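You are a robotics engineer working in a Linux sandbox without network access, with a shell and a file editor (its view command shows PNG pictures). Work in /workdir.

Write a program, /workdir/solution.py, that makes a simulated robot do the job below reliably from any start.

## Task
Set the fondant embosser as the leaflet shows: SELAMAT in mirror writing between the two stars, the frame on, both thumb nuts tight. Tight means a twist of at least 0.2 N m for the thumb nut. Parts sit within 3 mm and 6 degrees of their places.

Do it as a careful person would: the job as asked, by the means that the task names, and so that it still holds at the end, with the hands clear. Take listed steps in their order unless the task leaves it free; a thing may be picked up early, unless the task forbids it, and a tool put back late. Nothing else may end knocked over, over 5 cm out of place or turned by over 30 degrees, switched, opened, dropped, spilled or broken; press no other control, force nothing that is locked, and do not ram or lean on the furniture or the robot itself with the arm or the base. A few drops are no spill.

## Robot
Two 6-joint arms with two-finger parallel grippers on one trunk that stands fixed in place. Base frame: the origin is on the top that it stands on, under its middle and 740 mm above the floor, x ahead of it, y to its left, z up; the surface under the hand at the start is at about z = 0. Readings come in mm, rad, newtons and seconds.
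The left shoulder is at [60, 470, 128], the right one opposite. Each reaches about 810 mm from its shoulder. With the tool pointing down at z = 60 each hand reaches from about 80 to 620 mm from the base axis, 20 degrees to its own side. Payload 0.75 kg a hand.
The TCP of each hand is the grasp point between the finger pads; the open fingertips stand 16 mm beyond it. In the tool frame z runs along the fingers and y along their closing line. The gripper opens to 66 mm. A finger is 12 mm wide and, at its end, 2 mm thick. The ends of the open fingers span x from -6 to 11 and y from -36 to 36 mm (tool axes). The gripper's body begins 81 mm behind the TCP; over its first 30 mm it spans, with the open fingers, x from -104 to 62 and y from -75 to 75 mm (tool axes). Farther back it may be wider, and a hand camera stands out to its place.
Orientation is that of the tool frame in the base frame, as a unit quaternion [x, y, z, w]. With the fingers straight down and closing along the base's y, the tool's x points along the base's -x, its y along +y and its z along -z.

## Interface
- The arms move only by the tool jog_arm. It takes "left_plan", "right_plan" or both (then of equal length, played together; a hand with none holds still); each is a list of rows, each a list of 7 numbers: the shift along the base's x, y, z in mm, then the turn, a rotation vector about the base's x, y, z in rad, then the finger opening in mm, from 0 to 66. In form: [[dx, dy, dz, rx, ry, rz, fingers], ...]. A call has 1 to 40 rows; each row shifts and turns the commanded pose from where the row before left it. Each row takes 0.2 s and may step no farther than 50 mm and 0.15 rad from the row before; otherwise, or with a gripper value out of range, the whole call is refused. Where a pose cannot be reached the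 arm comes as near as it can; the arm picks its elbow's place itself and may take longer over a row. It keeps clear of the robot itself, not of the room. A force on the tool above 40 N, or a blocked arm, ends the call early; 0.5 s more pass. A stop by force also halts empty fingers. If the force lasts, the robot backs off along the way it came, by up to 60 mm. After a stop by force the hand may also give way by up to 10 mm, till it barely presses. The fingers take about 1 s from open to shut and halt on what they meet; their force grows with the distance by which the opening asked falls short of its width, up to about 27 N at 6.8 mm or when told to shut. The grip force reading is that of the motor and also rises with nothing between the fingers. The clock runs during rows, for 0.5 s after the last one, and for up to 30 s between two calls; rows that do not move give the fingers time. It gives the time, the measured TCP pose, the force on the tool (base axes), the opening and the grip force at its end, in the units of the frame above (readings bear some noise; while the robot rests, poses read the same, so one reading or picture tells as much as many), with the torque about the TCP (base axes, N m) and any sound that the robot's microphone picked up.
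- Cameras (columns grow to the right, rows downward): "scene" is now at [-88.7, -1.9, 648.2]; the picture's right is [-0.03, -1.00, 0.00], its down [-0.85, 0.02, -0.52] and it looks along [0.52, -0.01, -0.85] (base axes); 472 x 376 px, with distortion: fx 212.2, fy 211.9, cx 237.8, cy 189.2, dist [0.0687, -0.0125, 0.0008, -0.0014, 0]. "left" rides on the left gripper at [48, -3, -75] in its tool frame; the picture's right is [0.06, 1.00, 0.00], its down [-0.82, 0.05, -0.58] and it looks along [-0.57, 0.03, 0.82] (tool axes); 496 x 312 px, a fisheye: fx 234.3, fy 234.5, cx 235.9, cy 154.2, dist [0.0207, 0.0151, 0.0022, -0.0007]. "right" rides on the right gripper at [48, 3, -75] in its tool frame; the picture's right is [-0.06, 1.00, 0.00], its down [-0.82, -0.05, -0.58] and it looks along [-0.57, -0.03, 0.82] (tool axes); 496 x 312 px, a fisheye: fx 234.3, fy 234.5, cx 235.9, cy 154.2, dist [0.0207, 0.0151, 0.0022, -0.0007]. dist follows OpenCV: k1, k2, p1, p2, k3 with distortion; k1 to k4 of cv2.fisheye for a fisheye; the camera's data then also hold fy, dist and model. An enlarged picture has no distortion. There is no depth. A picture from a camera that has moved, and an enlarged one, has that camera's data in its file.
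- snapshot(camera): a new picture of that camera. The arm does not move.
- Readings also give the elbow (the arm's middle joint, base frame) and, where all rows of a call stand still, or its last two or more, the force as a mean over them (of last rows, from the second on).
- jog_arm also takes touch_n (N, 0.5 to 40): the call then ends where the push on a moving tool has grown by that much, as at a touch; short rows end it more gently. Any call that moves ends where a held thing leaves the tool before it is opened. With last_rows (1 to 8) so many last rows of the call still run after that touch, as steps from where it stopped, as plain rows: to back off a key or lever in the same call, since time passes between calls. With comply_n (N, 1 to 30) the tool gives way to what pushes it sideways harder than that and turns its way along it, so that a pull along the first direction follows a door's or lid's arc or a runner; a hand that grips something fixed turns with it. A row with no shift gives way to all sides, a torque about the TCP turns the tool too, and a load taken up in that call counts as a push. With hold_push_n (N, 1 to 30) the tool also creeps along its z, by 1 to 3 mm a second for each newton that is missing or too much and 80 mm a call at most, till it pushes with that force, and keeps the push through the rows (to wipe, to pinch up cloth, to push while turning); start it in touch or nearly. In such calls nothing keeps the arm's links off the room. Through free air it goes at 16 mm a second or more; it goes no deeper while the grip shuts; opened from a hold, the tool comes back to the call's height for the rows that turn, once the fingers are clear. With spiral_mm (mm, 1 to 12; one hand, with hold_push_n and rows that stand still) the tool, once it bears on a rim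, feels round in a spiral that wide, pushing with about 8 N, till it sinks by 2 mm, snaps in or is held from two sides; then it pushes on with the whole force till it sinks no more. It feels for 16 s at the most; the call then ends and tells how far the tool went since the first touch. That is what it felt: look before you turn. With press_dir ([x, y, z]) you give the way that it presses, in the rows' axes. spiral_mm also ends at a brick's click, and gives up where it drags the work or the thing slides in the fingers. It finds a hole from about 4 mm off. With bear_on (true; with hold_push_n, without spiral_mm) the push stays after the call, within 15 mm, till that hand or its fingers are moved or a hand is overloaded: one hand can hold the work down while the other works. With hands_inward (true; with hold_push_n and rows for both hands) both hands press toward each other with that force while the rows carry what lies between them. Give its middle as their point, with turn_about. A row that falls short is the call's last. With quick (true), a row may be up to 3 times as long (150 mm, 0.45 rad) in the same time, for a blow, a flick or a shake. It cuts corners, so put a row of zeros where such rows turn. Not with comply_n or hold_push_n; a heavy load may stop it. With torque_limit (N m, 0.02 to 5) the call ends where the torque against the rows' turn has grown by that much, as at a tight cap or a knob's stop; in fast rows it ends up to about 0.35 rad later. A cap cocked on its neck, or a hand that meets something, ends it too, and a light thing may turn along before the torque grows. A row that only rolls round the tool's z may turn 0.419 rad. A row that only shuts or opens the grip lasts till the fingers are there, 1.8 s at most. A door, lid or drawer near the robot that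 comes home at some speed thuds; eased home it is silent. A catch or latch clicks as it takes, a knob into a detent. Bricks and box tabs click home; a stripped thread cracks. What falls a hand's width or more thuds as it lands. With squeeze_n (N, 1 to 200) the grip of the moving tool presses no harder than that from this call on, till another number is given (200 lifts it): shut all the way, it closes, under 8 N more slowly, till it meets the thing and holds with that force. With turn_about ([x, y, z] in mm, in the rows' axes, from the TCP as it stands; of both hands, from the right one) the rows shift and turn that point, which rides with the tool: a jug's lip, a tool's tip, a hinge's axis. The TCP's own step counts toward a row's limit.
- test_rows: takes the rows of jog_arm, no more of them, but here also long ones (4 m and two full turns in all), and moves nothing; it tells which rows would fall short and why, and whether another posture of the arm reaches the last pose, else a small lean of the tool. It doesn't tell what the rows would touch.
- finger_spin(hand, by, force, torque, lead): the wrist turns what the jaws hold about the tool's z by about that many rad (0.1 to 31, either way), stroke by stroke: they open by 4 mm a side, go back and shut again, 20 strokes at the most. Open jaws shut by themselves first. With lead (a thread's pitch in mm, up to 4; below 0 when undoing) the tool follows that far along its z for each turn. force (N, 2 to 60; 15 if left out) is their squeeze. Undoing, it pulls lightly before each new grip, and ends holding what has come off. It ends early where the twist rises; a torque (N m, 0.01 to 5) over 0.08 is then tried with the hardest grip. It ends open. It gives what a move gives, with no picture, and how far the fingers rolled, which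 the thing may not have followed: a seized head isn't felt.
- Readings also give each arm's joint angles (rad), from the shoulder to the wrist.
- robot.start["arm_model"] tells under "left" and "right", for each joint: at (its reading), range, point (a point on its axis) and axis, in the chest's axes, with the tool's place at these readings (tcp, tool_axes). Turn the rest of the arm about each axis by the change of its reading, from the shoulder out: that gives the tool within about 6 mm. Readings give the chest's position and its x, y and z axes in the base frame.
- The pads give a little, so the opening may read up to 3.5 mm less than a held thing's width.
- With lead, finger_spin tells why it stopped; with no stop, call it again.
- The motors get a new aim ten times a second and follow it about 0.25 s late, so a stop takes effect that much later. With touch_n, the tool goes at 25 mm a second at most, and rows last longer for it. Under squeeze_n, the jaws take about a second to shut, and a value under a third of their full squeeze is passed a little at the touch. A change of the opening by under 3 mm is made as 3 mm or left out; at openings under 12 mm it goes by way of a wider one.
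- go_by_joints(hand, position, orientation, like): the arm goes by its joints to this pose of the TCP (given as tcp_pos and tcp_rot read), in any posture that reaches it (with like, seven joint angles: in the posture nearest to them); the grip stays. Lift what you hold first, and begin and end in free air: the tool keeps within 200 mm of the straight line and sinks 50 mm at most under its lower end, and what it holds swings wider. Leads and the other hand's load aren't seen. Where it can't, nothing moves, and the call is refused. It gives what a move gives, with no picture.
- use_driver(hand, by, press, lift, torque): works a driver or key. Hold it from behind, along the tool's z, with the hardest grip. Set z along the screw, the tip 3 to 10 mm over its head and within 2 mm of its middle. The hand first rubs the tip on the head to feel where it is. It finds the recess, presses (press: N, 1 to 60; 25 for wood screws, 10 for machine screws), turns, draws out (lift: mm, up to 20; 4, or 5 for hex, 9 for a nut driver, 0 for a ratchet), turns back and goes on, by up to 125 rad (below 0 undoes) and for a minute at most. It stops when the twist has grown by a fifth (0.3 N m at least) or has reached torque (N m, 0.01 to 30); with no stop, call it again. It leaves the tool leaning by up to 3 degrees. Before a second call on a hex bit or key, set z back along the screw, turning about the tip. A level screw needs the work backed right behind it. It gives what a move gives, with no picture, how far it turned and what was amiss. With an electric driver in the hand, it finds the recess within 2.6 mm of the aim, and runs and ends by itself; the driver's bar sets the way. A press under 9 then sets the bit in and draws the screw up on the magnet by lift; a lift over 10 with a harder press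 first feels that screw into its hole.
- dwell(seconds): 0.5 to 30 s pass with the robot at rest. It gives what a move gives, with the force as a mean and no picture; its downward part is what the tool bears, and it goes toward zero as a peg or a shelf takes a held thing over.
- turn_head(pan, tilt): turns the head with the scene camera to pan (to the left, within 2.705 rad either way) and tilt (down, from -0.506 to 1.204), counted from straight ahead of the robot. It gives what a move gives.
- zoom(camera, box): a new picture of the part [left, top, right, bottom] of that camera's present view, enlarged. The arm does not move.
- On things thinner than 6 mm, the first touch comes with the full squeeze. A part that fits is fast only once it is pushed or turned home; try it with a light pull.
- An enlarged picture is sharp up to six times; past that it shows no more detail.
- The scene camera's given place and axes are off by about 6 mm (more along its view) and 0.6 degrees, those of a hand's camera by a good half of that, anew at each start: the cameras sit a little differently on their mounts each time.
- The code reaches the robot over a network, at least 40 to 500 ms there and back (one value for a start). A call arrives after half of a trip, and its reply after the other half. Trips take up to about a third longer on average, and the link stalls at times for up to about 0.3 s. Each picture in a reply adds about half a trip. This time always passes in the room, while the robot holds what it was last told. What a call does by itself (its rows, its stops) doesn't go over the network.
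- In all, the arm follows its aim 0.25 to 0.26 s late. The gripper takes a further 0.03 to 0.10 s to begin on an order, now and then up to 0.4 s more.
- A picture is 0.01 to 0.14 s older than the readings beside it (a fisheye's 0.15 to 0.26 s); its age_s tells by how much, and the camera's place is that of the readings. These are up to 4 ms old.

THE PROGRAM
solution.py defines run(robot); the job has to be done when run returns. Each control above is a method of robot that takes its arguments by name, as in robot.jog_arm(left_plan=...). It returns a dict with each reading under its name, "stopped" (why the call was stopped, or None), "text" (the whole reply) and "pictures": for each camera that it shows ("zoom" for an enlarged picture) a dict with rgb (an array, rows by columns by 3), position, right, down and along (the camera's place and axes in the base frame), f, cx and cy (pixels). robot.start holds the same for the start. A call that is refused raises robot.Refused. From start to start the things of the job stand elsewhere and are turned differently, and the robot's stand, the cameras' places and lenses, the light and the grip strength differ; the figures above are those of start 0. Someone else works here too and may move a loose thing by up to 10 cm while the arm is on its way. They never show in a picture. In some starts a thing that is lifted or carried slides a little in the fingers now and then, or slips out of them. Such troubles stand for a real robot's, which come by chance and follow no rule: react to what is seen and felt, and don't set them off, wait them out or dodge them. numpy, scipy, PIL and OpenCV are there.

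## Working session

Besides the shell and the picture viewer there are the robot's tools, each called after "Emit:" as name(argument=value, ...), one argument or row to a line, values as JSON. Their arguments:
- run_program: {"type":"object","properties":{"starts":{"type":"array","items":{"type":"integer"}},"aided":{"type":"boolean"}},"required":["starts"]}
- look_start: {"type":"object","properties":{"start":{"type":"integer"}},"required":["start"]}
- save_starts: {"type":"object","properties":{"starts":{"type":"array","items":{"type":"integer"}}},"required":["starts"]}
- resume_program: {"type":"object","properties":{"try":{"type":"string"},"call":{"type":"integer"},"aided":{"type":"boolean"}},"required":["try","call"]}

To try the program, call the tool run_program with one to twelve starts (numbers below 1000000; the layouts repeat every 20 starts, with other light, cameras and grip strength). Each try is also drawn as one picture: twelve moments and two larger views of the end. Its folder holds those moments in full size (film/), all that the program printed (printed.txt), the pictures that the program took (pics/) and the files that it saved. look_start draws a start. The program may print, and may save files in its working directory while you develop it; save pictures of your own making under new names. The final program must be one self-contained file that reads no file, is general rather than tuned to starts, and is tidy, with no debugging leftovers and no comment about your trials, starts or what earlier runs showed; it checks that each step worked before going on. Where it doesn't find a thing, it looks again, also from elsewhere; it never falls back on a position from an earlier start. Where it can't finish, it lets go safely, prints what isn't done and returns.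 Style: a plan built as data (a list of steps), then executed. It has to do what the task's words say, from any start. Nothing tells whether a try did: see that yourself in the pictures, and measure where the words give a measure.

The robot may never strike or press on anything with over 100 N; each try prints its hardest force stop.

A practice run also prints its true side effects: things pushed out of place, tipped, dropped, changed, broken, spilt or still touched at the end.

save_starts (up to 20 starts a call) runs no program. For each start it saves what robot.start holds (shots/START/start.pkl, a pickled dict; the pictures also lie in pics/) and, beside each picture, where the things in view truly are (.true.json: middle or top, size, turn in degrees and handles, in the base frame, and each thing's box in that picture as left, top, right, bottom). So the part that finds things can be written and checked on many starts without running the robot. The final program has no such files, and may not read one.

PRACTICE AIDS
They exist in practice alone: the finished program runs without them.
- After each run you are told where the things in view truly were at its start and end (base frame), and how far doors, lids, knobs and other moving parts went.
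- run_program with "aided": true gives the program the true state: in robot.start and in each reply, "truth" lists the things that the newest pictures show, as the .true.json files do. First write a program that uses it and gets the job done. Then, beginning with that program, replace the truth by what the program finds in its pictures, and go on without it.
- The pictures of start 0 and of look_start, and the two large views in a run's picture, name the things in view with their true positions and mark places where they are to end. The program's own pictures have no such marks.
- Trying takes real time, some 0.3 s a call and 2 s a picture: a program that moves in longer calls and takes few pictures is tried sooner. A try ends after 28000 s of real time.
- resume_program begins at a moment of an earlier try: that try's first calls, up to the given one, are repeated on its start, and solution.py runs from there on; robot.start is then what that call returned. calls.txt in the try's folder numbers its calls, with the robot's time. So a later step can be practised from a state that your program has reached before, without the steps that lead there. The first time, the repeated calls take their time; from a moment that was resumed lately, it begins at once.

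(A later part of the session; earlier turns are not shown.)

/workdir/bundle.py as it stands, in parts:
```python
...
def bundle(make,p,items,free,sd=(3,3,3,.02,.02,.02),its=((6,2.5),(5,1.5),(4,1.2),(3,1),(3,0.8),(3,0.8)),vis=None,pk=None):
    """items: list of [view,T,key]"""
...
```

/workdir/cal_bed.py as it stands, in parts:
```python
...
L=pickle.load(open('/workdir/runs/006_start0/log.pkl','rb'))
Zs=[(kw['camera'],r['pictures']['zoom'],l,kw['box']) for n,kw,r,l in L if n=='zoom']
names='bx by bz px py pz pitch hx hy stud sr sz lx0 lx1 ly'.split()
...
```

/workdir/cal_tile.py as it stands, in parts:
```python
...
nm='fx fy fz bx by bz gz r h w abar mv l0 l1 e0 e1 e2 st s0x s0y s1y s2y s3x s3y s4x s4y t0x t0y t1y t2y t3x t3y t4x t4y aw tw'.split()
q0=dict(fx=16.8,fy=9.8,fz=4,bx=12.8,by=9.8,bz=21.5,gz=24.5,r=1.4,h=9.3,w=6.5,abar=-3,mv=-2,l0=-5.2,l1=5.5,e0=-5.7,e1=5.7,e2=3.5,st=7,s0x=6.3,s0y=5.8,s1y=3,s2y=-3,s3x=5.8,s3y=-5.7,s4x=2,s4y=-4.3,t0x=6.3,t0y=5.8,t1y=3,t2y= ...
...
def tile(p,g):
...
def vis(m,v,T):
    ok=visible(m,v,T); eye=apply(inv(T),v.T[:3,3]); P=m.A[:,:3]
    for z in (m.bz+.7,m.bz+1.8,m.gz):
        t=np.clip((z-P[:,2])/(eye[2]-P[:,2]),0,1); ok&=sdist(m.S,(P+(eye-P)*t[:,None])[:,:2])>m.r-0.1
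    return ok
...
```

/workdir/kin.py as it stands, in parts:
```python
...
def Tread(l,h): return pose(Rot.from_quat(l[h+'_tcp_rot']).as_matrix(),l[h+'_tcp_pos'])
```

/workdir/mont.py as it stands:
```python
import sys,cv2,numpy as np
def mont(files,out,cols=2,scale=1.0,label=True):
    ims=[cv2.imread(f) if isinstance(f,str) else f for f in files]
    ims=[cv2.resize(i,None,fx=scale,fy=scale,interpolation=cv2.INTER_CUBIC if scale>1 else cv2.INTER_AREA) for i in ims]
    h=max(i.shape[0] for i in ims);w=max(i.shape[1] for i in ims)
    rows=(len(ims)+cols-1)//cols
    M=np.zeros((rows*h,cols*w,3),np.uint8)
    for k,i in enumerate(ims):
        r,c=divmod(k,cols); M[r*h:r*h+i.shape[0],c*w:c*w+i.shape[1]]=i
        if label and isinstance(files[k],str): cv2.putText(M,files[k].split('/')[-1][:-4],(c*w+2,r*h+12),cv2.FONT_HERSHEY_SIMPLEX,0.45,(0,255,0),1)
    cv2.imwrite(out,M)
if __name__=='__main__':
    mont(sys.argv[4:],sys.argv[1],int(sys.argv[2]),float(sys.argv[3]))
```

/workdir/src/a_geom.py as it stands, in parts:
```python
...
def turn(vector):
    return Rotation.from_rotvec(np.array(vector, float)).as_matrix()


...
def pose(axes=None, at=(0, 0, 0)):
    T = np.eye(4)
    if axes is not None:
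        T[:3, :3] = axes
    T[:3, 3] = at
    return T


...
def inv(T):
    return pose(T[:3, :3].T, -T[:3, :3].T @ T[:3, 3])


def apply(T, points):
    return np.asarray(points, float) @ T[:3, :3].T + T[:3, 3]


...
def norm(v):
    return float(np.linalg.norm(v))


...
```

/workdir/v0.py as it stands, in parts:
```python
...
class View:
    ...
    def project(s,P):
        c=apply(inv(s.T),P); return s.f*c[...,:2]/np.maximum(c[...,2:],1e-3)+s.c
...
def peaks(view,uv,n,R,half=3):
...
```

View /workdir/tmp/a.png

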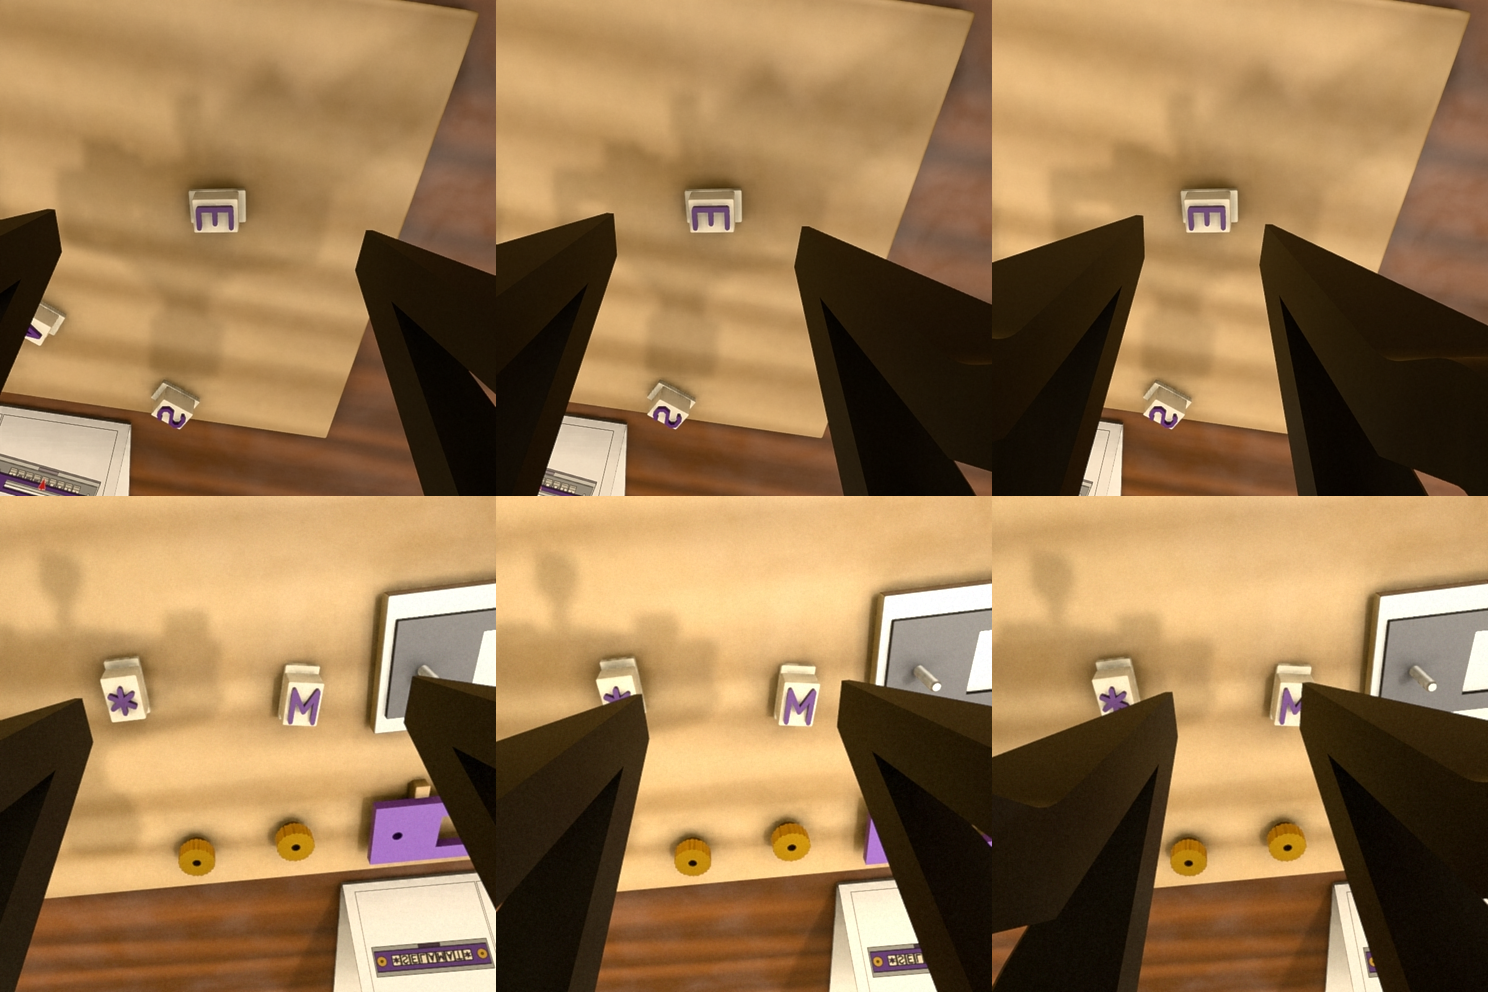

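View /workdir/tmp/b.png

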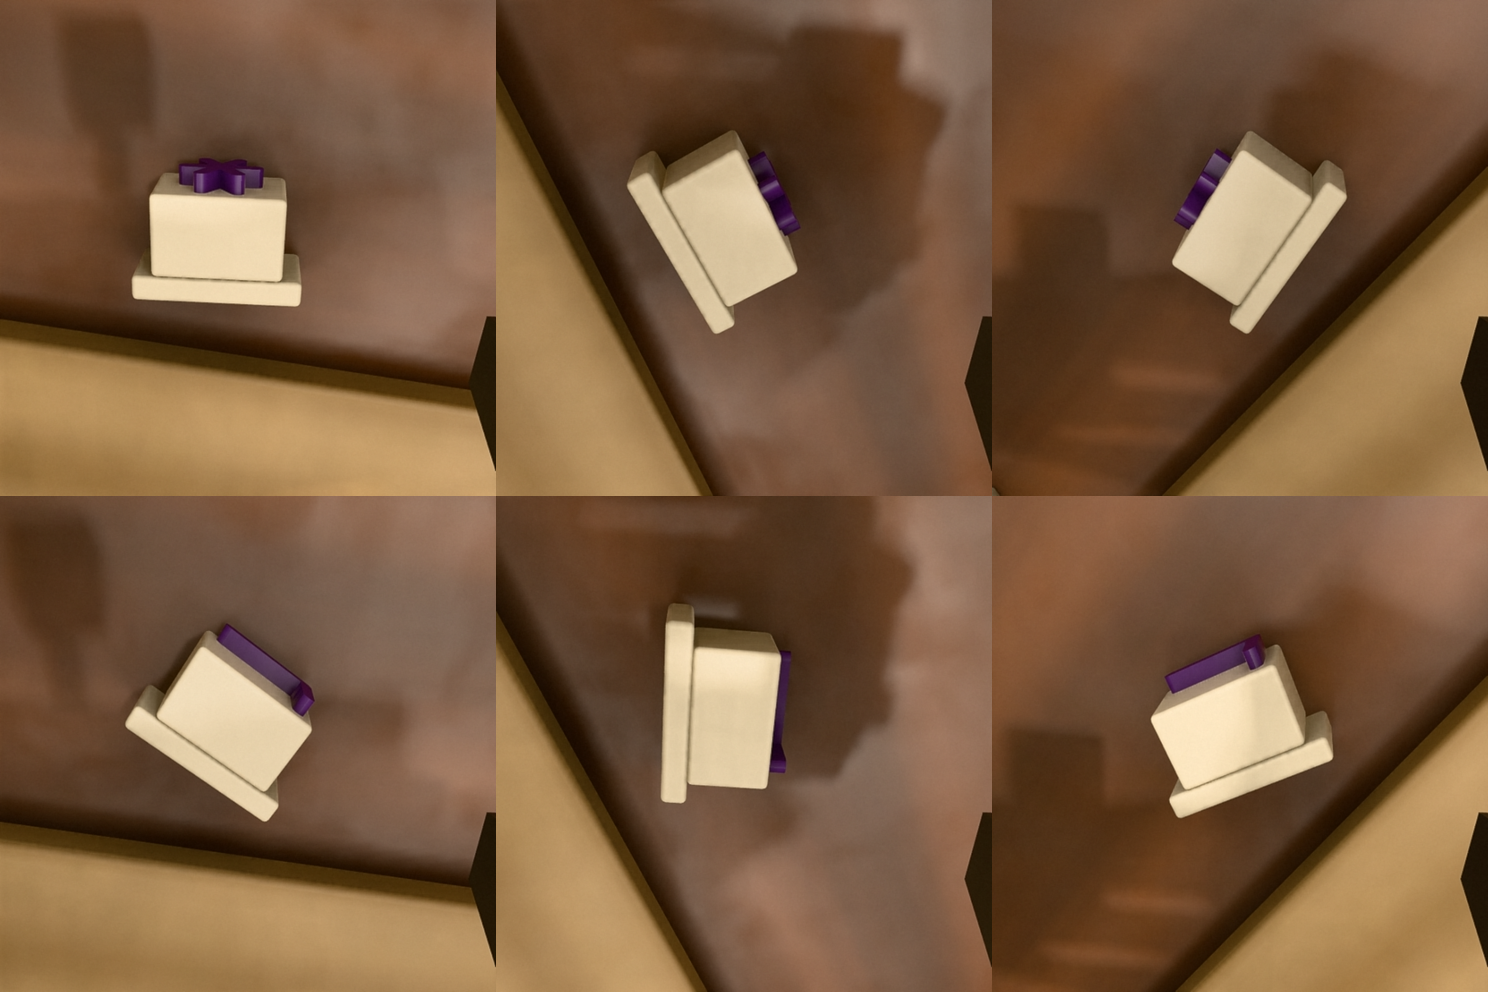

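```bash
cd /workdir && cat > tmp/t1.py <<'E'
import sys; sys.path.insert(0,'/workdir')
from cal_tile import *
L=pickle.load(open('runs/008_start7/log.pkl','rb'))
Zs=[r['pictures']['zoom'] for n,kw,r,l in L if n=='zoom']
# star: corners by hand -> PnP init
pts={10:('*',[(133,298),(300,305),(286,196),(150,193)]),11:('*',[(717-496,333),(628-496,184),(740-496,150),(797-496,272)]),12:('*',[(1346-992,193),(1246-992,333),(1173-992,263),(1240-992,158)]),
13:('L',[(125,722-496),(266,821-496),(311,728-496),(200,650-496)]),14:('L',[(669-496,624-496),(662-496,802-496),(767-496,788-496),(780-496,654-496)]),15:('L',[(1179-992,817-496),(1333-992,758-496),(1272-992,665-496),(1152-992,719-496)])}
p=np.array([q0[k] for k in nm]); 
for k,v in dict(fx=16.8,fy=9.76,fz=4.17,bx=12.6,by=9.57,r=1.36,h=9,l0=-4.6,l1=5.7,st=6.73).items(): p[nm.index(k)]=v
items=[]
for i,(g,uv) in pts.items():
    v=View(Zs[i]); K=np.array([[v.f,0,v.c[0]],[0,v.f,v.c[1]],[0,0,1]]); best=None
    for sx in(1,-1):
      for sy in (1,-1):
        P=np.array([(sx*17,sy*10,0),(-sx*17,sy*10,0),(-sx*13,sy*10,21.5),(sx*13,sy*10,21.5)],float)
        ok,r,t=cv2.solvePnP(P,np.array(uv,float),K,None,flags=cv2.SOLVEPNP_IPPE)
        T=v.T@pose(turn(r.ravel()),t.ravel())
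        if sy*T[2,1]<0.5: continue
        m=tile(p,g); T,sc=fit(m,v,T,[1,1,2,.1,.1,.03],rounds=((10,(4,3,2)),(6,(2,1.5,1,1))))
        if best is None or sc>best[1]: best=(T,sc)
    items.append([v,best[0],g]); print(i,best[1],best[0][:3,3],best[0][2,:3])
free=[nm.index(k) for k in 'fy fz bx by bz gz r h l0 l1 st'.split()]
p,sd,rs=bundle(tile,p,items,free,sd=(3,3,3,.03,.03,.03),vis=vis,its=((8,3),(6,2),(5,1.5),(4,1.2),(4,1.0),(4,1.0)))
print({nm[k]:round(p[k],2) for k in free},rs)
ims=[]
for v,T,g in items:
    m=tile(p,g); im=v.rgb[...,::-1].copy()
    for u in v.project(apply(T,m.A[vis(m,v,T),:3])): cv2.circle(im,(int(u[0]*16),int(u[1]*16)),16,(0,255,0),-1,cv2.LINE_AA,4)
    ims.append(im[90:350,110:370])
mont(ims,'tmp/a.png',3,1.6)
E
python3 tmp/t1.py
```

```text
10 1.4513703534786613 [169.86 147.25  11.51] [-0.03  1.   -0.03]
11 1.4381042445367436 [172.28 150.31   8.94] [ 0.14 -0.98 -0.1 ]
12 1.0583399517468395 [171.59 145.44  14.49] [-0.41 -0.82 -0.39]
13 1.1199974758938893 [168.01  18.07  14.31] [-0.21  0.73 -0.66]
14 1.9738172756670844 [165.52  23.59   6.43] [ 0.24 -0.97  0.03]
15 1.501625385652691 [161.68  21.32   9.61] [-0.07  1.   -0.01]
{'fy': np.float64(10.07), 'fz': np.float64(5.2), 'bx': np.float64(12.95), 'by': np.float64(10.24), 'bz': np.float64(21.21), 'gz': np.float64(24.8), 'r': np.float64(1.42), 'h': np.float64(9.03), 'l0': np.float64(-6.64), 'l1': np.float64(5.73), 'st': np.float64(6.94)} [0.57 0.75 0.89 0.77 0.47 0.7 ]
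```

View /workdir/tmp/a.png

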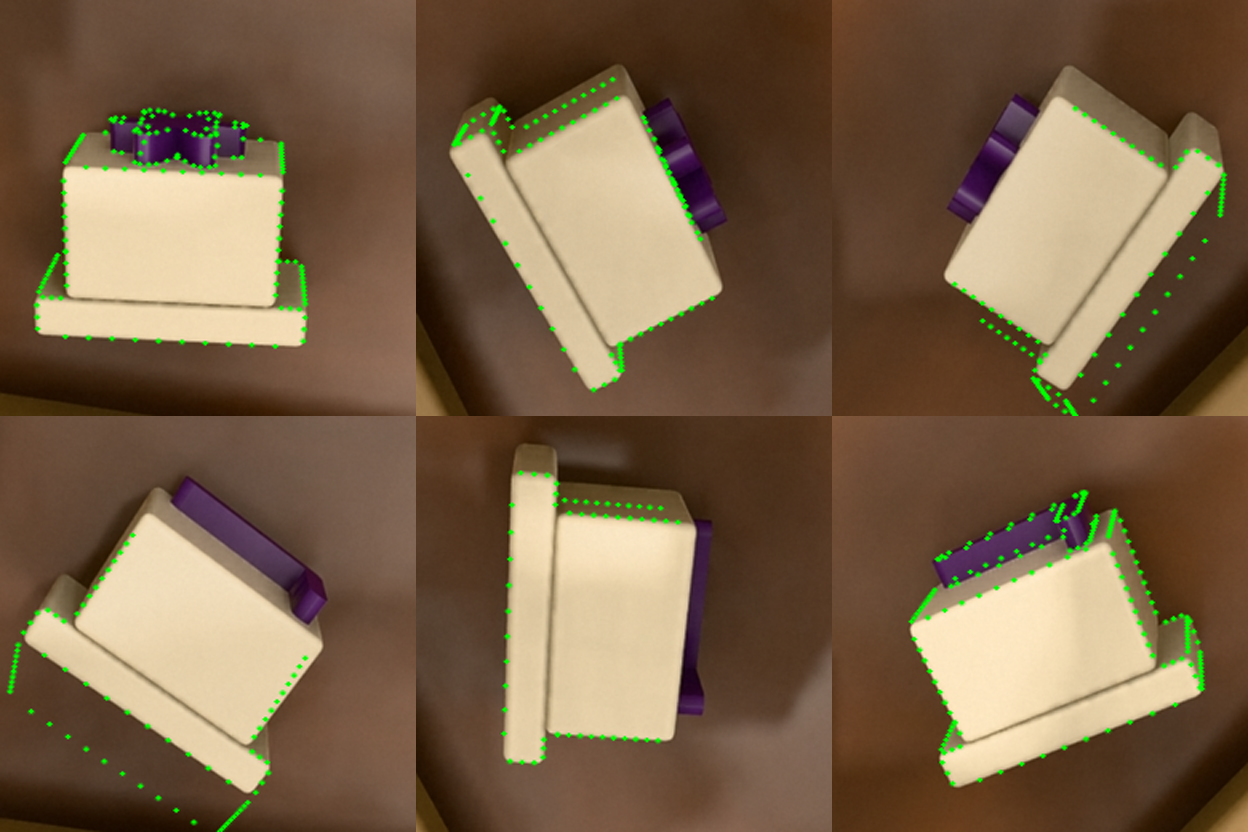

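```bash
cd /workdir
python3 - <<'E'
import json,numpy as np,pickle
for s in range(20):
    t=json.load(open(f'shots/{s}/pics/000_scene.true.json'))['things']
    lf=[k for k in t if 'leaflet' in k['name']][0]; bed=[k for k in t if 'bed' in k['name']][0]
    tl=[k for k in t if 'tile' in k['name']]
    d=[min(np.hypot(k['centre'][0]-60,k['centre'][1]-470),np.hypot(k['centre'][0]-60,k['centre'][1]+470)) for k in tl]
    a=np.radians(lf['yaw']+90); R=np.array([[np.cos(a),np.sin(a)],[-np.sin(a),np.cos(a)]])
    near=[]
    for k in tl+[k for k in t if 'nut' in k['name']]:
        u=R@(np.array(k['centre'][:2])-lf['centre'][:2])
        if u[0]>-170 and abs(u[1])<300: near.append((k['name'][:8][-1] if 'letter' in k['name'] else k['name'][:1]+'_',int(u[0]),int(u[1]),k['tilt']))
    mid=[(k['centre'][:2],int(k['yaw'])) for k in tl if abs(k['centre'][1]-bed['centre'][1])<190 and k['centre'][0]>240]
    print(s,bed['centre'][1],'shoulder d',int(min(d)),int(max(d)),'leaf',near,'mid',mid)
st=pickle.load(open('shots/0/start.pkl','rb')); print(np.round(st['arm_model']['left']['range'],2).tolist()); print(np.round(st['arm_model']['left']['point']).tolist(),st['arm_model']['left']['tcp']); print(st.keys())
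E
```

```text
0 -35.0 shoulder d 246 484 leaf [] mid []
1 -35.0 shoulder d 225 460 leaf [] mid []
2 15.0 shoulder d 240 476 leaf [] mid []
3 -35.0 shoulder d 206 532 leaf [] mid [([372.0, -38.0], 179)]
4 -35.0 shoulder d 226 460 leaf [] mid []
5 -35.0 shoulder d 175 533 leaf [('t_', -165, -256, 0)] mid [([371.0, 36.0], -173)]
6 -35.0 shoulder d 169 480 leaf [] mid [([372.0, 154.0], 105)]
7 -35.0 shoulder d 221 456 leaf [('s', -145, 249, 0)] mid [([388.0, 153.0], -28)]
8 -35.0 shoulder d 199 473 leaf [] mid []
9 -35.0 shoulder d 258 521 leaf [] mid [([370.0, 51.0], 174)]
10 -35.0 shoulder d 175 439 leaf [] mid []
11 -35.0 shoulder d 285 484 leaf [] mid []
12 -35.0 shoulder d 181 461 leaf [('t_', -168, -279, 0)] mid []
13 -35.0 shoulder d 221 496 leaf [('t_', -161, -261, 0)] mid [([371.0, -206.0], 171)]
14 -35.0 shoulder d 195 453 leaf [] mid []
15 -35.0 shoulder d 217 472 leaf [] mid []
16 -85.0 shoulder d 183 536 leaf [('a', -137, 181, 0), ('e', -143, 268, 0), ('t_', -167, -228, 0), ('t_', -165, -293, 0)] mid []
17 15.0 shoulder d 339 478 leaf [('e', -112, 236, 90), ('t_', -156, -241, 0)] mid []
18 -35.0 shoulder d 254 453 leaf [] mid [([379.0, 147.0], -105)]
19 -35.0 shoulder d 213 503 leaf [('a', -159, 203, 0)] mid []
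[[-3.05, 3.05], [-1.82, 1.22], [0.0, 0.0], [0.03, 3.11], [-3.05, 3.05], [-1.83, 2.2], [-3.05, 3.05]]
[[60.0, 470.0, -48.0], [60.0, 470.0, 0.0], [60.0, 470.0, 0.0], [116.0, 404.0, 293.0], [244.0, 252.0, 319.0], [308.0, 176.0, 332.0], [307.0, 177.0, 227.0]] [306.4, 178.2, 132.0]
dict_keys(['stopped', 'text', 'time', 'left_tcp_pos', 'left_tcp_rot', 'left_contact_force', 'left_wrist_torque', 'left_gripper_width', 'left_finger_force', 'left_joint angles', 'left_elbow', 'right_tcp_pos', 'right_tcp_rot', 'right_contact_force', 'right_wrist_torque', 'right_gripper_width', 'right_finger_force', 'right_joint angles', 'right_elbow', 'chest position', 'chest axes', 'head pan, tilt', 'pictures', 'arm_model'])
```

```bash
cd /workdir && cat > tmp/t2.py <<'E'
import sys; sys.path.insert(0,'/workdir')
from v0 import *
import pickle
from kin import Tread
from scipy.optimize import least_squares
np.set_printoptions(precision=2,suppress=True,linewidth=170)
# finger silhouettes: three lines per finger, found from a dark mask
def lines(v,M,g,s):
    out=[]
    A,B=np.array([5,s*g/2,16.]),np.array([-5,s*g/2,16.])
    grey=cv2.GaussianBlur(v.rgb.astype('f4').max(2),(0,0),0.8)
    m=(grey<75).astype('u1'); m=cv2.morphologyEx(m,cv2.MORPH_OPEN,np.ones((3,3)))
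    n,lab=cv2.connectedComponents(m); k=lab[470,5 if s<0 else 490] or lab[380,2 if s<0 else 493]
    c=max(cv2.findContours((lab==k).astype('u1'),cv2.RETR_EXTERNAL,cv2.CHAIN_APPROX_NONE)[0],key=len)[:,0].astype(float)
    a=c[np.argmin(c[:,1]+s*c[:,0]*0.6)]; b=c[np.argmin(s*c[:,0]+0.05*np.abs(c[:,1]-a[1]-42))]
    up=c[(c[:,1]<b[1])&(s*(c[:,0]-a[0])>8)&(s*(c[:,0]-a[0])<45)]; dn=c[(c[:,1]>b[1]+8)&(c[:,1]<b[1]+150)&(abs(c[:,0]-b[0])<75)&(c[:,0]>2)&(c[:,0]<493)]
    md=c[(c[:,1]>a[1]+6)&(c[:,1]<b[1]-6)&(abs(c[:,0]-b[0])<20)]
    for P in (up,md,dn):
        if len(P)<8: return None
        t=cv2.fitLine(P.astype('f4'),cv2.DIST_HUBER,0,.01,.01).ravel(); nn=np.tile([t[1],-t[0]],(len(P),1))
        off,st=peaks(v,P,nn,3); Q=P+nn*off[:,:1]
        t=cv2.fitLine(Q.astype('f4'),cv2.DIST_HUBER,0,.01,.01).ravel(); out.append(np.cross([t[2],t[3],1],[t[2]+t[0],t[3]+t[1],1]))
    a=np.cross(out[0],out[1]); b=np.cross(out[1],out[2]); a=a[:2]/a[2]; b=b[:2]/b[2]
    return a,b,out[0]/norm(out[0][:2]),out[2]/norm(out[2][:2])
D=[]
for si,S in enumerate((7,1,2,4)):
    L=pickle.load(open(f'runs/008_start{S}/log.pkl','rb'))
    for i,(kw,p,l) in enumerate([(kw,r['pictures']['zoom'],l) for n,kw,r,l in L if n=='zoom'][:6]):
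        h=kw['camera']; v=View(p); v.T=inv(Tread(l,h))@v.T; g=l[h+'_gripper_width']
        for s in(-1,1):
            try: r=lines(v,v.T,g,s)
            except Exception as e: r=None
            if r: D.append((si*2+(h=='right'),v,g,s,r))
print(len(D),sorted({round(d[2],1) for d in D}))
def res(x):
    r=[]
    for c,v,g,s,(a,b,l1,l2) in D:
        T=pose(turn(x[12+6*c+3:12+6*c+6]),x[12+6*c:12+6*c+3]); f=lambda p:v.project(apply(T,[p[0],s*(g/2+p[1]),p[2]]))
        r+=[*(f(x[0:3])-a),*(f(x[3:6])-b),l1@np.r_[f([x[6],x[7],0]),1],l2@np.r_[f([x[8],x[9],-5]),1]]
    m=x[12:].reshape(-1,6)
    return np.r_[r,(m[:,:3]/3).ravel(),(m[:,3:]/0.006).ravel(),x[9]*3,(x[6]-9)*.1,x[10:12]]
x0=np.r_[5,0,16,-5,0,16,9,5,-7,0,0,0,np.zeros(48)]
o=least_squares(res,x0,loss='soft_l1'); x=o.x; print(x[:10]); print(x[12:].reshape(-1,6)*[1,1,1,57,57,57]); print(np.median(abs(res(x)[:len(D)*6].reshape(-1,6)),0))
E
python3 tmp/t2.py
```

```text
44 [25.8, 25.9, 26.0, 26.1, 39.9, 40.0, 40.1, 66.0]
[ 8.74  0.19  8.99 -1.43  0.02  8.43 11.25  2.1  -6.18  1.32]
[[-0.73 -1.63  6.65 -0.02 -0.03  0.45]
 [ 5.27  5.74  5.57  0.04  0.4  -0.3 ]
 [-0.44 -0.68  9.9  -0.13 -0.08  0.3 ]
 [ 0.6  -0.53 10.34  0.02  0.09  0.19]
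 [ 2.75 -1.85  7.63 -0.01  0.08  0.15]
 [-1.17 -2.17  2.73 -0.21 -1.14  5.1 ]
 [-0.62  0.73  8.87  0.18  0.   -0.19]
 [-2.72  1.86 13.69 -0.04 -0.07 -0.1 ]]
[0.46 0.43 0.29 0.49 0.53 0.32]
```

```bash
cd /workdir && cat >> tmp/t2.py <<'E'
r=np.abs(res(x)[:len(D)*6].reshape(-1,6)).max(1); print([(d[0],round(d[2]),d[3]) for d,e in zip(D,r) if e>3])
D=[d for d,e in zip(D,r) if e<3 and d[0] not in(5,1)]
def res2(x):
    r=res(x); n=len(D)*6; return np.r_[r[:n]/.5,r[n:-4],(x[2]+x[5]-32)*10,(x[9])*1,(x[7]-3)*1,x[10:12]]
o=least_squares(res2,x0); x=o.x; print(x[:10]); print(x[12:].reshape(-1,6)*[1,1,1,57,57,57]); print(np.median(abs(res(x)[:len(D)*6].reshape(-1,6)),0))
E
python3 tmp/t2.py | tail -12
python3 - <<'E'
import pickle,sys
sys.path.insert(0,'/workdir')
from mont import mont
L=pickle.load(open('/workdir/runs/006_start0/log.pkl','rb'))
Z=[(kw,r['pictures']['zoom']) for n,kw,r,l in L if n=='zoom']
import cv2
ims=[]
for i,z in enumerate(Z):
    im=cv2.resize(z[1]['rgb'][...,::-1].copy(),(150,150),interpolation=cv2.INTER_AREA); cv2.putText(im,str(i),(2,14),0,.5,(0,255,0),1); ims.append(im)
mont(ims,'/workdir/tmp/a.png',11,1.0)
E
```

```text
[0.46 0.43 0.29 0.49 0.53 0.32]
[(0, 40, -1), (1, 40, 1), (3, 26, 1), (5, 66, -1), (5, 66, 1), (5, 40, -1), (5, 40, 1), (5, 26, -1), (5, 26, 1)]
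[ 8.74  0.07 16.17 -1.55 -0.02 15.82 11.87  7.53 -9.03  2.06]
[[-0.55 -1.61 -0.77 -0.07  0.04  0.56]
 [-0.   -0.    0.   -0.   -0.   -0.  ]
 [-0.26 -0.67  2.37 -0.07 -0.14  0.32]
 [ 0.83 -0.49  2.77  0.09 -0.01  0.24]
 [ 2.98 -1.79 -0.06  0.25  0.09  0.23]
 [ 0.   -0.   -0.   -0.    0.   -0.  ]
 [-0.49  0.79  1.34  0.33  0.19 -0.2 ]
 [-2.49  1.77  6.14 -0.28 -0.19 -0.22]]
[0.3  0.28 0.22 0.36 0.3  0.25]
```

View /workdir/tmp/a.png

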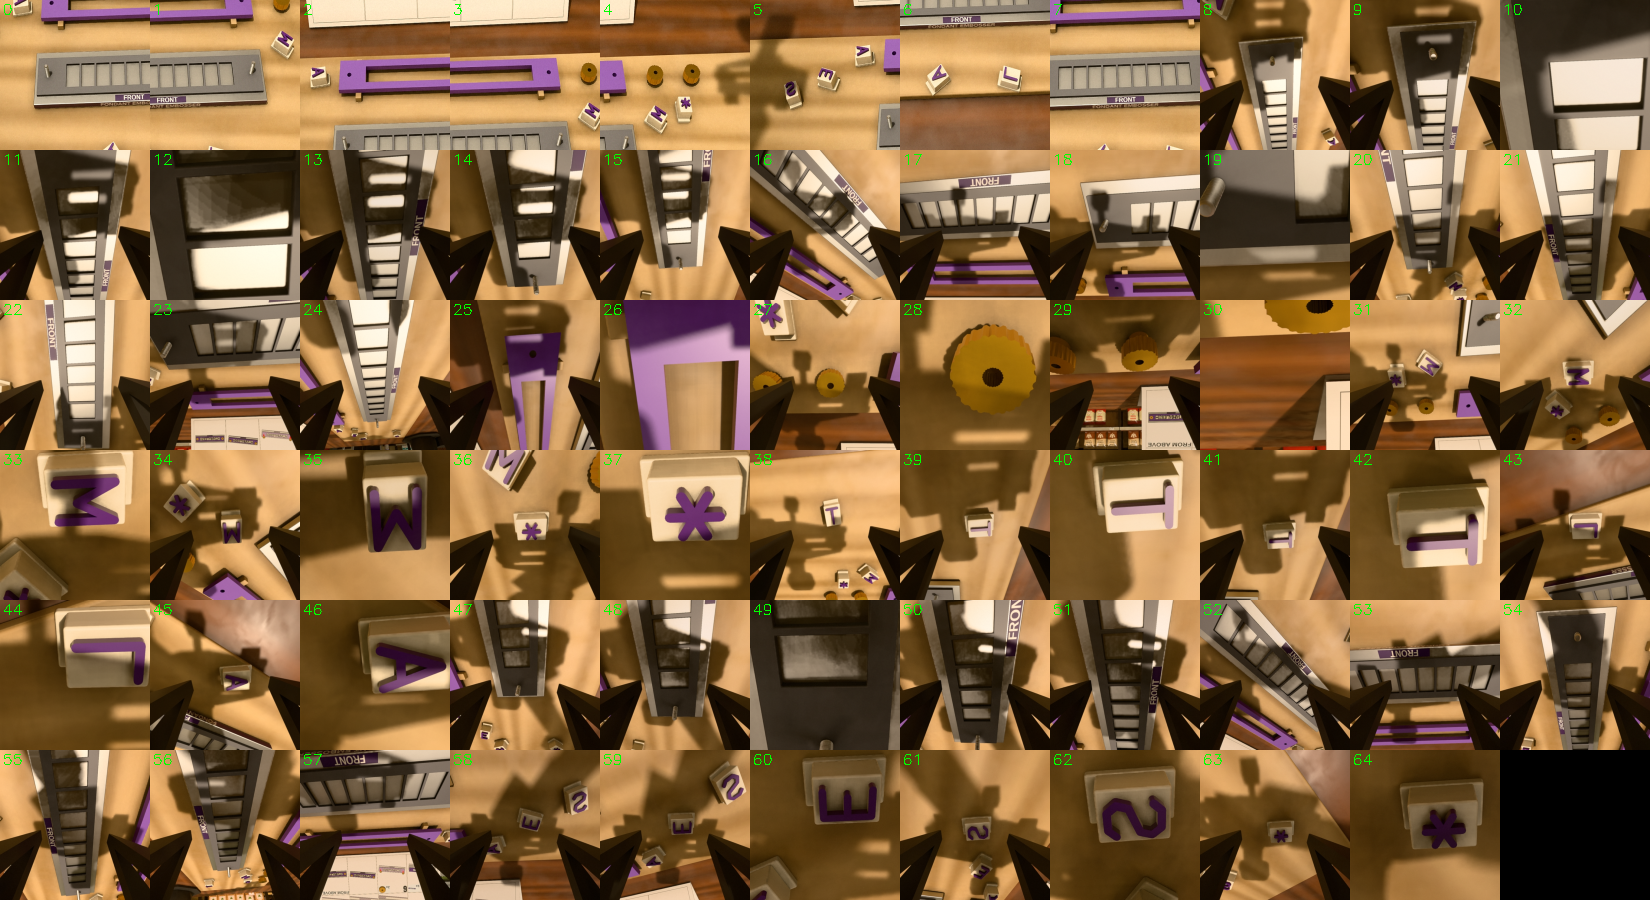

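```bash
cd /workdir
ls runs/004_start7/pics | head -30; python3 - <<'E'
import glob,cv2,numpy as np,sys
sys.path.insert(0,'/workdir')
from mont import mont
ims=[]
for s in (3,5,6,7,8,10,14,15,17,18):
    f=sorted(glob.glob(f'/workdir/runs/004_start{s}/pics/*zoom*.png'))
    print(s,len(f),end='; ')
    im=cv2.imread(f[0]); l=np.log(cv2.GaussianBlur(im.astype('f4'),(0,0),0.8)+10)
    br=l[...,0]-l[...,2]; pg=l[...,0]+l[...,2]-2*l[...,1]; bg=l[...,0]-l[...,1]
    g=lambda a:cv2.cvtColor(np.clip(a,0,255).astype('u1'),cv2.COLOR_GRAY2BGR)
    ims+= [im[60:310,110:360],g((br+1.2)*200)[60:310,110:360],g((bg+.7)*220)[60:310,110:360]]
mont(ims,'/workdir/tmp/a.png',6,1.0)
E
```

```text
000_left.json
000_left.png
000_right.json
000_right.png
000_scene.json
000_scene.png
002_zoom.json
002_zoom.png
003_zoom.json
003_zoom.png
004_zoom.json
004_zoom.png
3 2; 5 1; 6 2; 7 3; 8 1; 10 1; 14 1; 15 1; 17 1; 18 1; 
```

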